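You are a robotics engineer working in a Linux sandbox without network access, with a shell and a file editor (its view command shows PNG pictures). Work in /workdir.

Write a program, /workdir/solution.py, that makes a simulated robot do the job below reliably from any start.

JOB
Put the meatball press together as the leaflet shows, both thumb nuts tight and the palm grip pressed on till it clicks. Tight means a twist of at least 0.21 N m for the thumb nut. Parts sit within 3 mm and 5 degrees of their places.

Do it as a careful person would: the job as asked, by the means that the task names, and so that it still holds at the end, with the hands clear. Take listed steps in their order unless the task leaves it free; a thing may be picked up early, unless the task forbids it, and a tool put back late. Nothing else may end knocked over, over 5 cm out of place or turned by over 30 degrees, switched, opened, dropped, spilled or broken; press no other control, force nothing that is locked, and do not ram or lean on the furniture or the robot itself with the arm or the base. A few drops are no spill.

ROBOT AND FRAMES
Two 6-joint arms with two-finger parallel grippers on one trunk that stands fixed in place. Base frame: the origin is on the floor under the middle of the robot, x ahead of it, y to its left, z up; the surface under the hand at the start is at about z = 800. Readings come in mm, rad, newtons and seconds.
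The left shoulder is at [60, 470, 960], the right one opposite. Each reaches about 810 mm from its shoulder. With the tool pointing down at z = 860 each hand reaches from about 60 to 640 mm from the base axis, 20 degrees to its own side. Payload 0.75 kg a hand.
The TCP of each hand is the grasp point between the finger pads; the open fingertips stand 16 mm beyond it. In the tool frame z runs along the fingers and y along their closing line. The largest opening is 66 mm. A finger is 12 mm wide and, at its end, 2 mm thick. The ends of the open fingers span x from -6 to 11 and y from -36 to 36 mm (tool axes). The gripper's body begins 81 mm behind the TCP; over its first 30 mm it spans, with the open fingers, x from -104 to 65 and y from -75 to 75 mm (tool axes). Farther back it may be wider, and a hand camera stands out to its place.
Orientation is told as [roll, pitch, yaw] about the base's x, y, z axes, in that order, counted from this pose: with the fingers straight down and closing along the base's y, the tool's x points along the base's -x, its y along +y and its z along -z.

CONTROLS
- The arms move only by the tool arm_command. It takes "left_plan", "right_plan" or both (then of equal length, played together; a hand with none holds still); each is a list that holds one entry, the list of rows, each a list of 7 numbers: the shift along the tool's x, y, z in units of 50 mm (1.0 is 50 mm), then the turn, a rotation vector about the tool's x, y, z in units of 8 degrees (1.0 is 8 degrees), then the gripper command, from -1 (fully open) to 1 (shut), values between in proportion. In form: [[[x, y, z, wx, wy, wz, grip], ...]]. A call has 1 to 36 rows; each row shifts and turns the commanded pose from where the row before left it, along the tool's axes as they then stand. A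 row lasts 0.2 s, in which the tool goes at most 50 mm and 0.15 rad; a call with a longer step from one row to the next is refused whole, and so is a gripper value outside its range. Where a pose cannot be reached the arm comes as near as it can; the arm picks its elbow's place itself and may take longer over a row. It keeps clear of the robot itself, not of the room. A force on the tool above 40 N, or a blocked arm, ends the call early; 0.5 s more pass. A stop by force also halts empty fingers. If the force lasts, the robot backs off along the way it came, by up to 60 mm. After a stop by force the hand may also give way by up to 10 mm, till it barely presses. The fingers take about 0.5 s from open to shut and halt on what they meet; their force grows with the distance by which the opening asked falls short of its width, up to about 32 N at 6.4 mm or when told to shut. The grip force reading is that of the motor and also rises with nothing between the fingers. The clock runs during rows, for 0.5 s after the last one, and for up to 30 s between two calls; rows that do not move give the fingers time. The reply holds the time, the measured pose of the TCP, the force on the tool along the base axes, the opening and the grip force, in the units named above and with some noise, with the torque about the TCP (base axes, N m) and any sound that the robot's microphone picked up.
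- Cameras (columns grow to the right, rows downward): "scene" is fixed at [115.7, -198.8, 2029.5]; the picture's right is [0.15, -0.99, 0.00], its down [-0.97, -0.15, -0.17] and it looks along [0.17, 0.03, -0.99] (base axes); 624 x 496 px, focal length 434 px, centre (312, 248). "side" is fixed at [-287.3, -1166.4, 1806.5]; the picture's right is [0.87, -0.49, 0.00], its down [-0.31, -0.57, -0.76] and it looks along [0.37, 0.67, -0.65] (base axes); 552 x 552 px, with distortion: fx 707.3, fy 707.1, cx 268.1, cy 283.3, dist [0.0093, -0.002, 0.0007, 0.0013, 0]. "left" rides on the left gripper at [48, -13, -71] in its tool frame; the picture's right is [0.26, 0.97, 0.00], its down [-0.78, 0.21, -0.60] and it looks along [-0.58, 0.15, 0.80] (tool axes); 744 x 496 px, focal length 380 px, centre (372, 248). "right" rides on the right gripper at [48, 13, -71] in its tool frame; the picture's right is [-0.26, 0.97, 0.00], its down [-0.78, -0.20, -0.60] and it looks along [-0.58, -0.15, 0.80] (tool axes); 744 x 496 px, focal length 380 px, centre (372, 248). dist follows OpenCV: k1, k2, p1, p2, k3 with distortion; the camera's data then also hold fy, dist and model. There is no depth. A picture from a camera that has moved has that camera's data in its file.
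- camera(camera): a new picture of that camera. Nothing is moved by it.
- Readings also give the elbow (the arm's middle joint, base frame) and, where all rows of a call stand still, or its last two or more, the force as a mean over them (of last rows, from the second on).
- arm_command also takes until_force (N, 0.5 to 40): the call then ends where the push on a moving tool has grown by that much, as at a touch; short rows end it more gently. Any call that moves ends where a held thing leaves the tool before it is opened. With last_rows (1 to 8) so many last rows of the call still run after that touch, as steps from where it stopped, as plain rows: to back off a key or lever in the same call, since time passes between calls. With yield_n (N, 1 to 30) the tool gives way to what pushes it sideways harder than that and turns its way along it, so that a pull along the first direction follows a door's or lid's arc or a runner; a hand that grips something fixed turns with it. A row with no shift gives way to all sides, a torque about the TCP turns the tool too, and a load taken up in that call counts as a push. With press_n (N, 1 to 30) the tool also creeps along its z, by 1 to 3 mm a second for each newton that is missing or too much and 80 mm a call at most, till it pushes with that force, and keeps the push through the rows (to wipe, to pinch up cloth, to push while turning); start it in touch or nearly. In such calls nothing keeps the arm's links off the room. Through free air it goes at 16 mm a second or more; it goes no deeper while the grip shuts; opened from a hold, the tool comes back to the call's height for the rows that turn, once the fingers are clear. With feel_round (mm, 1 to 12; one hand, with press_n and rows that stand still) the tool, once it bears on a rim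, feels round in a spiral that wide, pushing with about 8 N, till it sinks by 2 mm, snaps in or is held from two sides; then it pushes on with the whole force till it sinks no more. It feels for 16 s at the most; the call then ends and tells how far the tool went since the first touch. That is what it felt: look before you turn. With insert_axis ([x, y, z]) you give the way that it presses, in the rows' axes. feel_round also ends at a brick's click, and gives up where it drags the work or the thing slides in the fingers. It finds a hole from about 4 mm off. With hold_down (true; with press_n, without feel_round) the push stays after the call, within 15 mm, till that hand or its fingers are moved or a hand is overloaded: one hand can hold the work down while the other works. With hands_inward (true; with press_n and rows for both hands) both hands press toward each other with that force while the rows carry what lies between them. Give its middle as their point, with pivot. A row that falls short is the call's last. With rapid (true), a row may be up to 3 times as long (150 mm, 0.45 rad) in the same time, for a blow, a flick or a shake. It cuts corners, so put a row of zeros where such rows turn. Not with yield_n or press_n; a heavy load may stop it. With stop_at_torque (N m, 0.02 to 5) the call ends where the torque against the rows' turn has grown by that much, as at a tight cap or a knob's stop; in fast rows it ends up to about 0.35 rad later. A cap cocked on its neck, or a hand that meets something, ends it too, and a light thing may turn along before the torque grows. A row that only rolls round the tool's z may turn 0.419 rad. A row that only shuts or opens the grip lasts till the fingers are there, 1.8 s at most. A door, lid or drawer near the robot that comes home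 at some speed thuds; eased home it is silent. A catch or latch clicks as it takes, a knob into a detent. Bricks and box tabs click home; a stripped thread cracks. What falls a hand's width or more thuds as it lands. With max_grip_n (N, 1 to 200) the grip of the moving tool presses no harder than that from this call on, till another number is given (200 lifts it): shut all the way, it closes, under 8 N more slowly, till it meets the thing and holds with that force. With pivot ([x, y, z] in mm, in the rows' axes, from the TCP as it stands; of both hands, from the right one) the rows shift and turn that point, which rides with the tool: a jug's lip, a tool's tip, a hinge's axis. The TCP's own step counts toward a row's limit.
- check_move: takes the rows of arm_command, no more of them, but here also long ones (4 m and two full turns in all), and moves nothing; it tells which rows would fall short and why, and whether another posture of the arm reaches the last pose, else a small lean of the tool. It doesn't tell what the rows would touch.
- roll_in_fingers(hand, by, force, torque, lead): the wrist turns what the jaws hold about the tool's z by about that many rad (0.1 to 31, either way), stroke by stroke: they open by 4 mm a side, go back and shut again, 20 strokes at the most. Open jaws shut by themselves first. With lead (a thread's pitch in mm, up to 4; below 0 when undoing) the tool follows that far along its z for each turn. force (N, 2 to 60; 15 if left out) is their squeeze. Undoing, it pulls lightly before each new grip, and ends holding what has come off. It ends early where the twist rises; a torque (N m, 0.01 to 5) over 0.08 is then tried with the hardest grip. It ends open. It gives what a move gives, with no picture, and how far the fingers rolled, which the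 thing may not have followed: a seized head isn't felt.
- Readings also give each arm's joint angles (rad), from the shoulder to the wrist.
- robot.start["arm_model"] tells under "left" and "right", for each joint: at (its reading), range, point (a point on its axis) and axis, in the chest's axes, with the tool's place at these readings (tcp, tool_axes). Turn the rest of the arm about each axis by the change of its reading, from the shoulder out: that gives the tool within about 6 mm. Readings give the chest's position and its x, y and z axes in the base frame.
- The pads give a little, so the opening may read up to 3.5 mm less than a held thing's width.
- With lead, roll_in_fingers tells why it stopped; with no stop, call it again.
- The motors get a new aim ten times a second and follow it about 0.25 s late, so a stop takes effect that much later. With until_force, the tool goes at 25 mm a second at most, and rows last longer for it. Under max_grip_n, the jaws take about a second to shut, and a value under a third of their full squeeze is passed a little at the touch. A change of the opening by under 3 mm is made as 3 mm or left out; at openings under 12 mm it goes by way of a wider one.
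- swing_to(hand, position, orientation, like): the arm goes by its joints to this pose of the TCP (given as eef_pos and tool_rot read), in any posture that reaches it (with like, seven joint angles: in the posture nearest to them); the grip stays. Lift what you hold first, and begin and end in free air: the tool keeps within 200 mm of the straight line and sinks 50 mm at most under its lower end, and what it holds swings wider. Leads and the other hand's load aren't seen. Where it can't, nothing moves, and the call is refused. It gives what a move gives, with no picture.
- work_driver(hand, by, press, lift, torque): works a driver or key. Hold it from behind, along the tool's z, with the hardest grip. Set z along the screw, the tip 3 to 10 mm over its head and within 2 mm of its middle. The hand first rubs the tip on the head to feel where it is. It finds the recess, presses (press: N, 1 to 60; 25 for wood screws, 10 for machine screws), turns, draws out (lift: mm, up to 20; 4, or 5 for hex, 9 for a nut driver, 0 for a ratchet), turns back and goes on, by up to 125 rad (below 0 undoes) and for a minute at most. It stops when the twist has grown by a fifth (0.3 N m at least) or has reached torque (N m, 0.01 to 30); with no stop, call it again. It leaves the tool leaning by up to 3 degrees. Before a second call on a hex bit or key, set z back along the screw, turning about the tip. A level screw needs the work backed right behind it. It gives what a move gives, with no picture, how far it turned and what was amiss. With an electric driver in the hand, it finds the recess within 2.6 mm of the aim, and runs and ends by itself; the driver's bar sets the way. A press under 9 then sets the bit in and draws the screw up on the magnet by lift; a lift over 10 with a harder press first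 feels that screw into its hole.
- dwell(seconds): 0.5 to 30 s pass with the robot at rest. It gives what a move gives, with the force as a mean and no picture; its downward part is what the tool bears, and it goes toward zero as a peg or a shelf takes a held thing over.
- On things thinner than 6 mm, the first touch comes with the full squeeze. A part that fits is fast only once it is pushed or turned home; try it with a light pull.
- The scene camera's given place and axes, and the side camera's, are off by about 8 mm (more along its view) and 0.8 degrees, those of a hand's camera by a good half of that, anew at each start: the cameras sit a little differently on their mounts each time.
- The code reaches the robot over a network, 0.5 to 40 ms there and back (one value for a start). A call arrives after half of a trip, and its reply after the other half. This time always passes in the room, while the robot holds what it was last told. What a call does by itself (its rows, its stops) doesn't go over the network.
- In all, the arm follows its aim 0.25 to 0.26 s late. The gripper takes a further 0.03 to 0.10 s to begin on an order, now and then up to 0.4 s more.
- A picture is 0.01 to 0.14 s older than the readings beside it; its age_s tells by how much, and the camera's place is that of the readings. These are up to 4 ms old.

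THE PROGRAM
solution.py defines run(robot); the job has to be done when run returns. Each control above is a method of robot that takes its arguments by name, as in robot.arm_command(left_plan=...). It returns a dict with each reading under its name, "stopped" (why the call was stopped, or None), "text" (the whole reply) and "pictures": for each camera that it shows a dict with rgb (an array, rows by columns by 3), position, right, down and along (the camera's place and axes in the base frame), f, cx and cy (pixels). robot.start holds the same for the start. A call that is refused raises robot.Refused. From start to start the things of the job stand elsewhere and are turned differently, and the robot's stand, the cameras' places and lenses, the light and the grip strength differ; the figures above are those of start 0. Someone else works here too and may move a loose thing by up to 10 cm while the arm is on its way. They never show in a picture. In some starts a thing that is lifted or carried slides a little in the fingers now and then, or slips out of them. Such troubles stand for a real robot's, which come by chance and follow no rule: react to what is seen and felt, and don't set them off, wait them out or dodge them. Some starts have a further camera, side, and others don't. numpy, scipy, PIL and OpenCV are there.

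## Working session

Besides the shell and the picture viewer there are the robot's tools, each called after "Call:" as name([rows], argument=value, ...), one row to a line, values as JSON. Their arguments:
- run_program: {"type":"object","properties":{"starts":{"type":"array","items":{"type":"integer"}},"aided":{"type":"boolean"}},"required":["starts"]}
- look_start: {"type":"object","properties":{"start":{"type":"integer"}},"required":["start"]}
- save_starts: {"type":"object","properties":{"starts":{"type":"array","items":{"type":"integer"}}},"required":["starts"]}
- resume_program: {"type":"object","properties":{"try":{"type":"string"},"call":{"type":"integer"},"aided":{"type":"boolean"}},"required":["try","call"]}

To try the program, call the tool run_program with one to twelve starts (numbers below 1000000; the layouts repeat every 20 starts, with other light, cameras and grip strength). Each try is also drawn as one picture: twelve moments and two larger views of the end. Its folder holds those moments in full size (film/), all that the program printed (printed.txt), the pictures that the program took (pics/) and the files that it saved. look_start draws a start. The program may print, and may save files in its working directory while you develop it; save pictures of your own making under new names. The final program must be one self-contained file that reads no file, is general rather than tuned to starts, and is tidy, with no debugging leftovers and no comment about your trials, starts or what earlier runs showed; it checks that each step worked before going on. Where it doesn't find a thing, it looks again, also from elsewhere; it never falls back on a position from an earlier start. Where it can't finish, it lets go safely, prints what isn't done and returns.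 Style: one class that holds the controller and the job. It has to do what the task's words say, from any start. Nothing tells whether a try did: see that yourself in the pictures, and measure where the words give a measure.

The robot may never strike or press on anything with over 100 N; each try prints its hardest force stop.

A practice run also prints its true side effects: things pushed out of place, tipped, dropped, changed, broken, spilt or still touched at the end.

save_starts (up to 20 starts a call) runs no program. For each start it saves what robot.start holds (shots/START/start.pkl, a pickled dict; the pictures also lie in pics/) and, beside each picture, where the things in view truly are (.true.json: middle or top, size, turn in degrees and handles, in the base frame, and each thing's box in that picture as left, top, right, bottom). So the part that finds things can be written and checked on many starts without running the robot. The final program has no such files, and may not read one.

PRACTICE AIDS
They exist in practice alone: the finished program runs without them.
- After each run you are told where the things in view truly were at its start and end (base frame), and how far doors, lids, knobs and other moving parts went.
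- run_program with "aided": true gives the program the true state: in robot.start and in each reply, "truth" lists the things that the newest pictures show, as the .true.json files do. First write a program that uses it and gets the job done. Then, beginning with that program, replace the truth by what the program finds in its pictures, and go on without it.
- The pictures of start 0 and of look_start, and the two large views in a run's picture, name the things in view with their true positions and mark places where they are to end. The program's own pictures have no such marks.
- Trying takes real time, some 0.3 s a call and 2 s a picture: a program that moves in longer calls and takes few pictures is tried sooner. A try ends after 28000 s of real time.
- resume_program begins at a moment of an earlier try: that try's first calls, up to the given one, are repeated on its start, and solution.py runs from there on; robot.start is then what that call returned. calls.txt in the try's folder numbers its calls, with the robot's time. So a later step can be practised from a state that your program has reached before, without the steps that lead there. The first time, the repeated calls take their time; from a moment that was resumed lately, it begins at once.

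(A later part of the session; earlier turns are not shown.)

View /workdir/v/a.png

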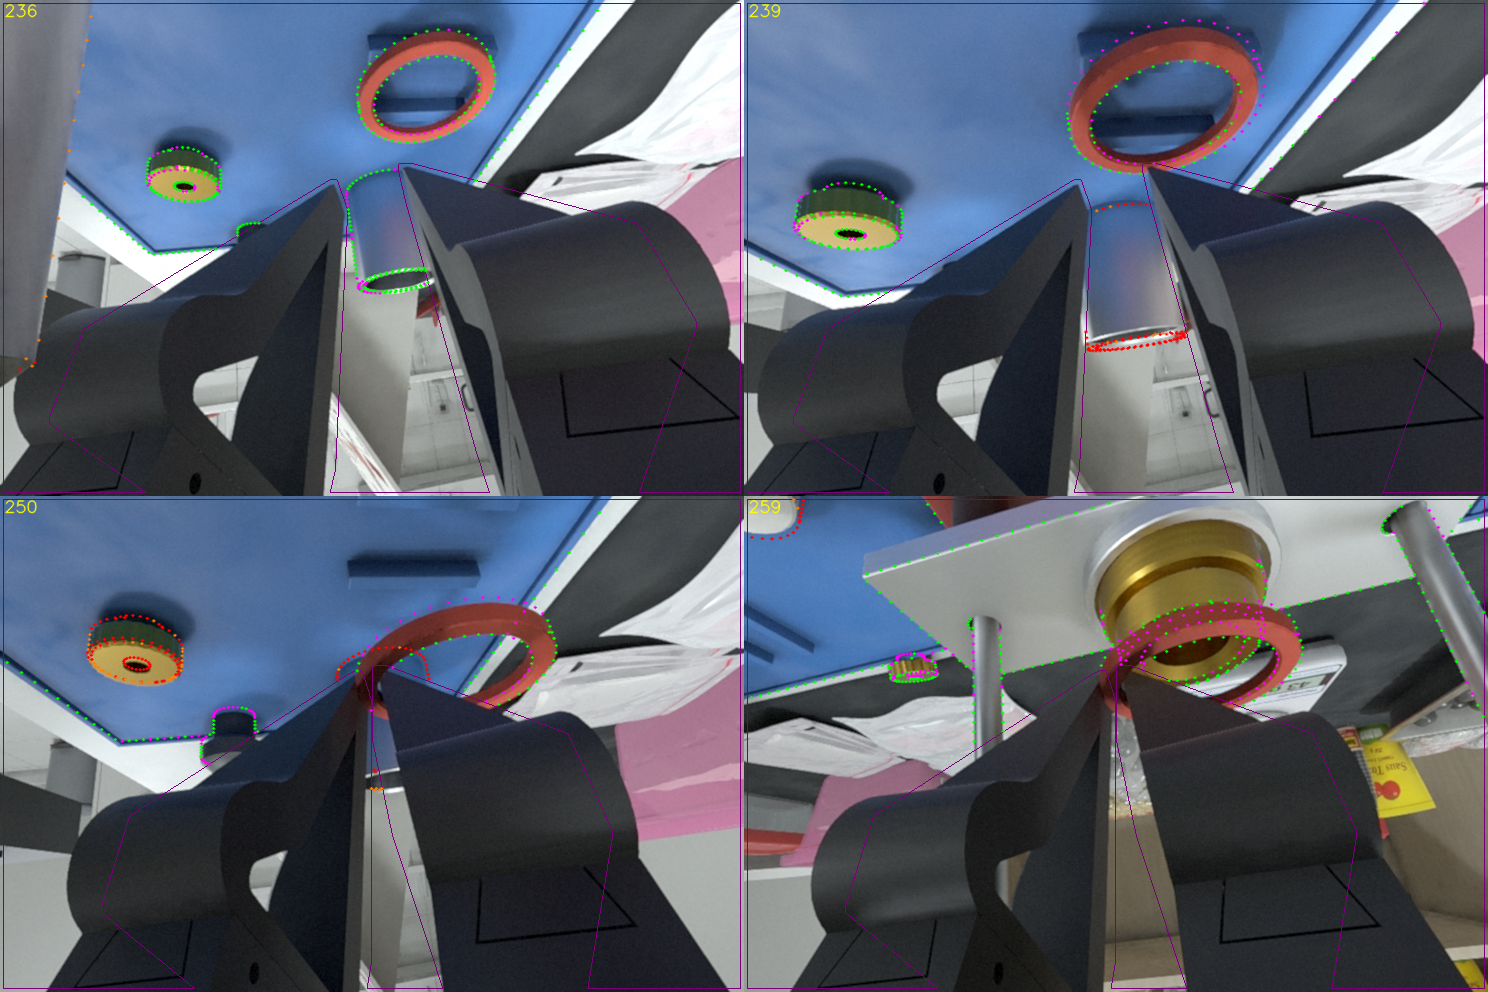

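```bash
cd /workdir/dev; wc -l src/*.py; cat src/00_head.py src/05_geom.py src/07_shapes.py
```

```text
   43 src/00_head.py
  119 src/05_geom.py
  225 src/07_shapes.py
  222 src/08_pictures.py
   21 src/10_class.py
  129 src/20_motion.py
  172 src/30_plan.py
   36 src/35_views.py
  253 src/40_belief.py
   76 src/45_search.py
  221 src/50_handling.py
   76 src/60_nuts.py
   75 src/70_job.py
    3 src/99_tail.py
 1671 total
"""Assembles the meatball press with two soft arms, guided by the hands' cameras.

Lengths are in mm, angles in rad. A pose is a pair (position, axes) in the robot's base frame.
"""
from functools import partial
from itertools import product
from types import SimpleNamespace as Record

import cv2
import numpy as np
from scipy.spatial.transform import Rotation

# ---------------------------------------------------------------- the robot

HANDS = ('left', 'right')
OTHER = {'left': 'right', 'right': 'left'}
SIDE = {'left': 1, 'right': -1}
SHOULDER = {hand: np.array([60., 470. * SIDE[hand], 960.]) for hand in HANDS}
READING_SIGN = {'left': np.array([-1., 1, 1, -1, 1, -1]), 'right': np.ones(6)}
JOINT_AXIS = (2, 1, 1, 2, 1, 2)
JOINT_LOW = np.array([-2.0, -1.5, 0.46, -2.9, 0.28, -2.92])
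JOINT_HIGH = np.array([2.0, 1.15, 2.75, 2.9, 2.05, 2.92])
LINK = np.array([[0, 0, 0], [59.55, 0, 300], [0, 0, 200], [0, 0, 100], [0, 0, 104.74], [0, 0, 95]])
LINK_MASS = np.array([0, .793, .322, .415, .115, .594])
LINK_CENTRE = np.array([[0, 0, 0], [21, 0, 226], [0, 0, 106], [0, 7, 51], [-10, 0, 47], [-24, 0, 4]])
SAG = np.array([0, 1.5, 2.5, 12, 10, 10]) * 1e-3  # rad for each N m of the arm's own weight
GIVE = np.array([23, 3.8, 4.4, 100, 27, 96]) * 1e-3  # rad for each N m of a load
FRICTION = np.array([1.5, 9.5, 6.5, 1.5, 3, 2]) * 1e-3  # how far a joint's aim has to lead it
FULL_OPENING = 66.
DOWN = np.diag([-1., 1, -1])
UP = np.array([0., 0, 1])

# How an arm and its camera differ from their readings: the unknowns and their spreads. PLAY changes with the posture.
OFFSET, FLEX, PLAY, STAND, LEAN, MOUNT = slice(0, 6), slice(6, 12), slice(12, 18), slice(18, 21), slice(21, 24), slice(24, 30)
ARM_SPREAD = np.r_[.01, .02, .02, .03, .03, .05, 1e-6, .002, .002, .008, .008, .004, .001, .001, .001, .002, .002, .002,
                   [5] * 3, [.006] * 3, [5.5] * 3, [.007] * 3]

# A finger's sections: tool z, then from and to along tool x, then its two faces beyond the half opening.
FINGER = np.array([[16, -1.5, 8.3, 0, 2], [0, -6.5, 13, 1.3, 9.5], [-20, -14, 19, 3, 18],
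                   [-45, -24, 28, 5, 26], [-56, -22, 24, 6, 26], [-75, -18, 20, 7, 26]])
PAD = np.array([3.3, 0, 6])
# The corners of its outline in the hand's own camera, likewise.
FINGER_RIDGE = np.array([[15.7, 17.5, -20], [8.2, 2.1, 16], [8.3, 0, 16], [-1.6, 0, 16], [-14.2, 3.5, -20]])

# ---------------------------------------------------------------- geometry

def turn(vector):
    """The rotation matrix of a rotation vector."""
    return Rotation.from_rotvec(vector).as_matrix()


def turn_vector(axes):
    """The rotation vector of a rotation matrix."""
    return Rotation.from_matrix(axes).as_rotvec()


def spin(axis, angle):
    """Rotation matrices about a coordinate axis."""
    angle = np.asarray(angle, float)
    i, j = (axis + 1) % 3, (axis + 2) % 3
    out = np.zeros(angle.shape + (3, 3))
    out[..., axis, axis] = 1
    out[..., i, i] = out[..., j, j] = np.cos(angle)
    out[..., j, i] = np.sin(angle)
    out[..., i, j] = -out[..., j, i]
    return out


def apply(axes, vector):
    """Rotates vectors, each by its own matrix."""
    return (axes @ np.asarray(vector, float)[..., None])[..., 0]


def wrap(angle, period=2 * np.pi):
    return (angle + period / 2) % period - period / 2


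def onto(pose, local):
    """A pose given in the axes of another pose, in the axes that this one is given in."""
    return pose[0] + apply(pose[1], local[0]), pose[1] @ local[1]


def inverse(pose):
    back = np.swapaxes(pose[1], -1, -2)
    return -apply(back, pose[0]), back


def raised(pose, height):
    return pose[0] + UP * height, pose[1]


def backed(pose, distance):
    """A tool's pose drawn back along its fingers."""
    return pose[0] - distance * pose[1][..., 2], pose[1]


def bearing_of(vector):
    return np.arctan2(vector[..., 1], vector[..., 0])


def twisted(pose, twist):
    """A pose shifted and turned about its own origin."""
    return pose[0] + twist[..., :3], turn(twist[..., 3:]) @ pose[1]


def carry(lever):
    """The matrix that gives, from the twist at one point, the twist at a point that much farther on."""
    matrix = np.eye(6)
    matrix[:3, 3:] = np.cross(lever, np.eye(3))
    return matrix


def attitude(heading, tilt, roll=0.):
    """Tool axes that point along heading, tilted up from straight down; with no roll the camera hangs below."""
    return spin(2, heading) @ spin(1, -np.asarray(tilt, float)) @ DOWN @ spin(2, roll)


def links(angles):
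    """Origins (the last is the TCP) and axes of an arm's links, counted from its shoulder."""
    origins, frames, axes = [np.zeros(angles.shape[:-1] + (3,))], [], np.eye(3)
    for i in range(6):
        axes = axes @ spin(JOINT_AXIS[i], angles[..., i])
        frames.append(axes)
        origins.append(origins[-1] + axes @ LINK[i])
    return np.stack(origins, -2), np.stack(frames, -3)


def joint_angles(position, axes):
    """The angles that bring the tool to a pose counted from the shoulder; NaN where it is out of reach."""
    wrist = position - axes[..., 2] * (LINK[4, 2] + LINK[5, 2])
    upper, fore, bend = np.hypot(LINK[1, 0], LINK[1, 2]), LINK[2, 2] + LINK[3, 2], np.arctan2(LINK[1, 0], LINK[1, 2])
    out, span = np.hypot(wrist[..., 0], wrist[..., 1]), np.linalg.norm(wrist, axis=-1)
    with np.errstate(invalid='ignore'):
        shoulder = np.arctan2(out, wrist[..., 2]) - np.arccos((upper**2 + span**2 - fore**2) / (2 * upper * span)) - bend
        elbow = np.arccos((span**2 - upper**2 - fore**2) / (2 * upper * fore)) + bend
    waist = np.arctan2(wrist[..., 1], wrist[..., 0])
    rest = np.swapaxes(spin(2, waist) @ spin(1, shoulder + elbow), -1, -2) @ axes
    return np.stack([waist, shoulder, elbow, np.arctan2(rest[..., 1, 2], rest[..., 0, 2]),
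                     np.arccos(np.clip(rest[..., 2, 2], -1, 1)), np.arctan2(rest[..., 2, 1], -rest[..., 2, 0])], -1)


def weight_torques(angles, load=0.):
    """Joint torques (N m) from the arm's own weight, and from a load (kg) at the TCP."""
    origins, frames = links(angles)
    pivots = origins[..., :6, :]
    axes = np.stack([frames[..., i, :, JOINT_AXIS[i]] for i in range(6)], -2)
    moments = (pivots + apply(frames, LINK_CENTRE)) * LINK_MASS[:, None]
    own = np.flip(np.cumsum(np.flip(moments, -2), -2), -2) - pivots * np.cumsum(LINK_MASS[::-1])[::-1, None]
    carried = (origins[..., 6:, :] - pivots) * load
    return [(np.cross(moment, UP) * axes).sum(-1) * -9.81e-3 for moment in (own, carried)]


def resampled(way, shares, marks):
    """The points at these shares of a way whose corners lie at these marks."""
    return np.stack([np.interp(shares * marks[-1], marks, column) for column in np.transpose(way)], 1)


def eased(count):
    """Fractions of a way, one a row, that start and end gently."""
    t = np.arange(1, count + 1) / count
    return .5 * t + .5 * t * t * (3 - 2 * t)



# ---------------------------------------------------------------- the things

# What sets an edge off from its surroundings in a picture.
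PLAIN, GREY, BLUE, RED, BRASS, WHITE, BLACK = range(7)


def block(x, y, z, look=PLAIN, edges='', hides=True):
    """A box between these limits. Its edges that count: t top, b bottom; in capitals also within the thing's outline."""
    low, high = np.array([x, y, z], float).T
    return Record(form='block', centre=(low + high) / 2, half=(high - low) / 2, look=look, edges=edges, hides=hides)


def drum(diameter, z, look=PLAIN, edges='', y=0., x=0., hides=True):
    """An upright cylinder; s among its edges stands for its sides."""
    return Record(form='drum', centre=np.array([x, y, (z[0] + z[1]) / 2]), look=look, edges=edges, hides=hides,
                  half=np.array([diameter, diameter, z[1] - z[0]]) / 2)


def bore(diameter, z, look=PLAIN, y=0., edges='T'):
    """The rim of a hole in a face that looks up (T) or down (B)."""
    return Record(form='bore', centre=np.array([0., y, z]), half=np.array([diameter, diameter, 0]) / 2, look=look,
                  edges=edges, hides=False)


def border(piece, step=4.):
    """Points round a piece at mid height, the normals of its side there, their spacing and the quarter that they are in."""
    if piece.form == 'block':
        sides = []
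        for quarter, normal in enumerate(np.array([[1., 0, 0], [0, 1, 0], [-1, 0, 0], [0, -1, 0]])):
            along = np.cross(UP, normal) * piece.half
            count = int(min(2 * np.abs(along).max() / step, 400 / step))
            points = normal * piece.half + along * np.linspace(-1, 1, 2 * count + 1)[1::2, None]
            sides.append((points, np.tile(normal, (count, 1)), np.full(count, 2 * np.abs(along).max() / count), np.full(count, quarter)))
        points, normals, spacing, quarters = map(np.concatenate, zip(*sides))
        return piece.centre + points, normals, spacing, quarters
    count = 4 * int(4 + 1.2 * piece.half[0] / step)
    normals = spin(2, (np.arange(count) + .5) * 2 * np.pi / count)[..., 0]
    return (piece.centre + normals * piece.half[0], -normals if piece.form == 'bore' else normals,
            np.full(count, 2 * np.pi * piece.half[0] / count), np.arange(count) * 4 // count)


def edge_table(shape):
    """Points on all edges of a shape that count; those of a drum's sides lie on its axis, with its radius given."""
    rows = []
    for number, piece in enumerate(shape):
        for letter in piece.edges:
            face = {'t': 1, 'b': -1, 's': 0}[letter.lower()]
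            if face:
                points, normals, spacing, groups = border(piece)
                points = points + UP * face * piece.half[2]
            else:
                count = int(2 + piece.half[2] / 1.5)
                points = piece.centre + UP * piece.half[2] * np.tile(np.linspace(-1, 1, 2 * count + 1)[1::2], 2)[:, None]
                normals, spacing, groups = 0 * points, 2 * piece.half[2] / count, np.repeat([0, 1], count)
            columns = spacing, groups + 4 * (face + 1) + 12 * number, face, piece.look, letter.isupper(), piece.form == 'bore', piece.half[0]
            rows.append((points, normals, *(np.broadcast_to(column, len(points)) for column in columns)))
    names = 'points', 'normals', 'spacing', 'group', 'face', 'look', 'inner', 'hole', 'radius'
    return Record(**dict(zip(names, map(np.concatenate, zip(*rows)))))


def kind(name, shape, mass=0., width=0., grip_at=0., tilt=45., tip_floor=3., headings=None, offset=0., lies=(), reversible=False):
    """A sort of thing: how it looks, how it is taken (width and height of the grip, best tilt, lowest place of the fingertips)
    and how far its axis leans in each way that it can lie after a fall. These angles are in degrees."""
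    height = max(piece.centre[2] + piece.half[2] for piece in shape)
    return Record(name=name, shape=shape, edges=edge_table(shape), mass=mass, width=width, grip_at=grip_at, tilt=tilt, tip_floor=tip_floor,
                  headings=headings, offset=offset, lies=lies, reversible=reversible, round=shape[0].form == 'drum', height=height,
                  middle=UP * height / 2, radius=max(piece.half[1] for piece in shape))


POST_Y, POST_TOP, POST_SHOULDER, BASE_TOP, ROD_TOP = 62., 187., 168.5, 20., 214.5
TABLE_Z, BOARD_FLOOR = 800., 9.
POSTS = (POST_Y, -POST_Y)
APPROACH, ATTEMPTS = 50., 6
BOARD_REGION = np.array([420, 0, TABLE_Z]), (220, 220)  # the middle of the table in front of the robot, and how far round it

BOARD = kind('draining board', [block((-105, 105), (-390, 390), (0, 11.2), BLUE, 'tb', hides=False)])
BASE = kind('base', [block((-54.8, 54.8), (-84.9, 84.9), (4, 19.2), RED, 'tb'), drum(64, (19.2, 26.5))]
            + [drum(8, (19.2, 183), PLAIN, 'S', y) for y in POSTS] + [drum(6, (183, POST_TOP), PLAIN, 'T', y) for y in POSTS])
CUP = kind('catch cup', [drum(54.5, (.6, 34.5), GREY, 'sb'), drum(54.5, (34.5, 36), WHITE, 'T'), bore(50, 36, WHITE)],
           .04, 54, 25, 40, lies=(90, 180))
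SHORT_SPACER = kind('short spacer', [drum(20, (0, 52), BLACK, 'tsb')], .02, 20, 38, 58, lies=(90,), reversible=True)
CRADLE = kind('cradle plate', [block((-29, 29), (-80, 80), (0, 7.7), WHITE, 'T'), drum(54, (7.7, 15))] + [bore(9.6, 7.7, WHITE, y) for y in POSTS],
              .19, 54, 12, 40, 8.5, headings=range(-15, 16, 5), lies=(180,))
DIE = kind('brass die', [drum(45.5, (.8, 13.8), BRASS, 'tsb'), drum(42.5, (0, 15)), drum(38.8, (15, 26), BRASS, 'Ts'),
                         drum(36.3, (26, 27), BRASS, 'T'), bore(28, 27)], .2, 38.8, 22.5, 40, 17.5, lies=(90, 180))
RING = kind('seal ring', [drum(51.3, (0, 5.2), RED, 'tsb', hides=False), bore(40, 5.2, RED)], .005, 5.6, 3.5, 20, 1.2, offset=22.8)
BARREL = kind('barrel', [drum(47.4, (0, 57), GREY, 'sb'), drum(47.2, (57, 58), WHITE, 'T'), bore(40, 58, WHITE), bore(40, 0, WHITE, edges='B')],
              .15, 47, 42, 45, lies=(90,), reversible=True)
PLUNGER = kind('plunger', [drum(39.5, (.3, 13.2), WHITE, 'Tsb'), drum(10.2, (13.2, 107.3), WHITE, 'ts')], .03, 10.2, 92, 55, lies=(99,))
LONG_SPACER = kind('long spacer', [drum(20, (.3, 78), GREY, 'sb'), drum(20, (78, 79), WHITE, 'T'), bore(11, 79, WHITE),
                                   bore(11, .3, WHITE, edges='B')], .03, 20, 62, 55, lies=(90,), reversible=True)
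BRIDGE = kind('bridge bar', [block((-15, 15), (-80, 80), (0, 10), RED, 'tb'), bore(12.2, 10)] + [bore(9.8, 10, PLAIN, y) for y in POSTS],
              .13, 30, 6.5, 30, headings=(90,))
NUT = kind('thumb nut', [drum(17.3, (0, 6), BRASS, 'sb'), drum(29.8, (6, 14.3), BRASS, 'Tsb'), drum(27.6, (14.3, 15), BRASS, 'T'), bore(8.4, 15)],
           .06, 29.5, 10.5, 35, 3.5, lies=(45, 90, 180))
PALM_GRIP = kind('palm grip', [drum(23, (0, 17.5), BLACK, 'sb'), drum(35.5, (17.5, 26.5), BLACK, 'tsb'), drum(24, (26.5, 31.5), BLACK, 't')],
                 .03, 35.5, 21.5, 35, lies=(78, 180))


def seat(sort, z, *gates, y=0., sinks=0.):
    """Where on the base a part is let go, how far it sinks then, and what guides it there, each with the height where that begins."""
    return Record(kind=sort, y=y, z=z, sinks=sinks, gates=gates, drop=gates[0][1] - z, part=None)


def leaflet_seats():
    """The seats of the parts, step by step."""
    posts = (BASE, POST_TOP), (BASE, POST_SHOULDER)
    return [[seat(CUP, BASE_TOP, (BASE, 26.5))], [seat(SHORT_SPACER, BASE_TOP, *posts, y=y) for y in POSTS], [seat(CRADLE, 72, *posts)],
            [seat(DIE, 80, (CRADLE, 87))], [seat(RING, 106.5, (DIE, 107), sinks=11.5)], [seat(BARREL, 100, (DIE, 107))],
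            [seat(PLUNGER, 107, (BARREL, 158))], [seat(LONG_SPACER, 80, *posts, y=y) for y in POSTS],
            [seat(BRIDGE, 159, (PLUNGER, ROD_TOP), *posts)], [seat(NUT, 176, posts[0], y=y) for y in POSTS],
            [seat(PALM_GRIP, 202.5, (PLUNGER, ROD_TOP), sinks=2)]]


NUT_HOME, THREAD_PITCH = 169., 1.25
NUT_TWIST = .29  # N m, safely above the 0.21 that counts as tight

# What a loose part may rest on, in the board's axes: the table and the board's floor, rim and ribs.
GROUND = ([block((-150, 900), (-900, 900), (-50, 0)), block((-105, 105), (-390, 390), (-50, BOARD_FLOOR))]
          + [block((x - 2, x + 2), (-390, 390), (0, 11.5)) for x in (-103, 103)]
          + [block((-105, 105), (y - 2, y + 2), (0, 11.5)) for y in (-388, 388)]
          + [block((-33, 95), (y - 2, y + 2), (0, 17)) for y in (165, 245)]
          + [block((24, 76), (y - 2, y + 2), (0, 17)) for y in (-221, -249)])
# What else the arms keep clear of: the board's pegs, the wares behind it and the leaflet.
SURROUNDINGS = (GROUND + [drum(9, (0, 25), x=-72, y=y) for y in (135, 190, 245, 300)]
                + [block((142, 900), (-900, -130), (0, 33)), block((150, 900), (260, 900), (0, 65)),
                   block((200, 900), (-900, 900), (0, 100)), block((-88, 120), (-845, -408), (0, 4))])
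LEAFLET = block((0, 150), (-845, -412), (0, 318))
LEAFLET_FOOT, LEAFLET_LEAN = np.array([-86., 0, 0]), .555
UNSEEN_PARTS = block((-135, 165), (-440, 440), (0, 125))
ROBOT_STAND = [block((-300, 180), (-700, 700), (700, 835))] + [drum(150, (800, 1000), x=60, y=y) for y in (-470, 470)]

# The first views of each hand: target (x, y towards its own side), distance, slope (degrees), swing, roll, opening.
SURVEY = ((-30, 10, 330, 55, 0, 0, 66), (-20, 60, 270, 45, .5, .6, 40), (-60, 180, 300, 80, .5, .6, 66), (-100, 260, 270, 60, 0, -.6, 66),
          (-80, 340, 270, 50, -.5, -.6, 66), (-40, 360, 270, 60, -.5, -.6, 66), (-20, 360, 270, 60, -.5, .6, 66))


def hand_balls(hand, opening):
    """Balls (x, y, z, radius in the tool frame) that cover a gripper and its wrist."""
    balls = []
    for z in (15, 12.5, 10, 7, 3.5, -.5, -5.5, -11.5, -19, -28, -38, -48, -58, -68):
        x0, x1, y0, y1 = (np.interp(-z, -FINGER[:, 0], column) for column in FINGER.T[1:])
        radius = (y1 - y0) / 2
        for x in np.linspace(x0 + .9 * radius, x1 - .9 * radius, 4):
            balls += [(x, side * (opening / 2 + y0 + radius), z, 1.1 * radius) for side in (-1, 1)]
    y = -13 * SIDE[hand]
    balls += [(x, along, -86.5, 15) for x in (-6, 12) for along in np.linspace(-64, 64, 11)]
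    balls += [(54.5, y, -82, 16), (32, y / 2, -86, 9), (-9, 0, -108, 33), (-9, 0, -135, 35), (-8, 0, -165, 38), (-50, 0, -122, 17)]
    balls += [(x, along, z, 19) for x, z in ((-96, -108), (-76, -118)) for along in (-9, 9)]
    return np.array(balls)


def solids(sort):
    return [piece for piece in sort.shape if piece.form != 'bore']


def thing_balls(sort):
    """Balls that cover a part, in its own axes."""
    balls = []
    for piece in solids(sort):
        radius = max(piece.half.min(), 4.)
        spread = np.maximum(piece.half - radius, 0)
        grid = np.meshgrid(*(np.linspace(-s, s, int(1 + np.ceil(s / max(radius, 7)) * 2)) for s in spread))
        points = np.stack(grid, -1).reshape(-1, 3)
        if piece.form == 'drum' and spread[0]:
            points[:, :2] /= np.maximum(np.hypot(*points.T[:2]) / spread[0], 1)[:, None]
        balls += [(*point, 1.25 * radius) for point in points + piece.centre]
    return np.array(balls)


def distance_to(piece, points):
    """How far points, given in a shape's axes, are outside one of its pieces."""
    out = np.abs(points - piece.centre.astype(points.dtype))
    if piece.form == 'drum':
        out = np.stack([np.hypot(out[..., 0], out[..., 1]), out[..., 2]], -1)
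    out -= piece.half[3 - out.shape[-1]:].astype(points.dtype)
    return np.sqrt((np.maximum(out, 0)**2).sum(-1)) + np.minimum(out.max(-1), 0)


def first_hit(pieces, eye, points, grow):
    """The share of the way from eye to each point at which the pieces, grown by that much, are met; inf if never."""
    rays = points - eye
    rays[np.abs(rays) < 1e-9] = 1e-9
    first = np.full(len(points), np.inf)
    for piece in pieces:
        start, half = eye - piece.centre, piece.half + grow
        enter, leave = (-np.sign(rays) * half - start) / rays, (np.sign(rays) * half - start) / rays
        if piece.form == 'drum':
            length, towards = (rays[:, :2]**2).sum(1), -rays[:, :2] @ start[:2]
            root = np.sqrt(np.maximum(towards**2 - length * (start[:2] @ start[:2] - half[0]**2), 0))
            enter[:, 0], leave[:, 0] = (towards - root) / length, (towards + root) / length
        enter, leave = enter.max(1), leave.min(1)
        first = np.minimum(first, np.where((enter < leave) & (leave > 0), enter, np.inf))
    return first


def ground_heights(things):
    """The height, at each mm round the board's middle, of what a part may rest on: the ground and these (pose, pieces) pairs."""
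    heights = np.zeros((1201, 1801), np.float32)
    for (position, axes), pieces in [((np.zeros(3), np.eye(3)), GROUND[1:])] + things:
        for piece in pieces:
            corners = piece.centre + piece.half * [[1, 1, 1], [1, -1, 1], [-1, -1, 1], [-1, 1, 1]]
            rim = position + (border(piece)[0] + UP * piece.half[2] if piece.form == 'drum' else corners) @ axes.T
            face = cv2.fillConvexPoly(np.zeros_like(heights), np.rint(rim[:, 1::-1] + [900, 600]).astype(np.int32), rim[:, 2].mean())
            np.maximum(heights, face, out=heights)
    return heights


def resting_poses(sort, places, axes, ground):
    """How a part that is turned like this comes to rest with its middle over each of these places, in the board's axes."""
    rims = [(border(piece, 3. + sort.radius / 40)[0] - piece.centre) * [share, 1, 1] + piece.centre + UP * end * piece.half[2]
            for piece in solids(sort) for share in (1, .4) for end in (-1, 1)]
    feet = (np.vstack(rims) - sort.middle) @ axes.T
    feet = feet[feet[:, 2] < feet[:, 2].min() + 6.2]
    below = ground[tuple((feet[:, i, None] + places[:, i] + ground.shape[i] / 2).astype(int) for i in (0, 1))]
    leans = np.zeros((1, 3))
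    if np.ptp(below, axis=0).any() and sort.height < 2 * sort.radius and abs(axes[2, 2]) > .9:
        steepest = np.minimum(7 / sort.shape[0].half[1::-1], .48)
        leans = np.kron(np.linspace(-1, 1, 17)[:, None], np.eye(3)[:2] * steepest[:, None]) @ axes.T
    leanings = turn(leans)
    heights = np.stack([(below - (feet @ rise).astype(np.float32)[:, None]).max(0) for rise in leanings[:, 2]], 1)
    best = np.argmin(heights + np.abs(leans).sum(1) * 3, 1)
    return np.c_[places, heights[np.arange(len(places)), best]] - leanings[best] @ axes @ sort.middle, leanings[best] @ axes
```

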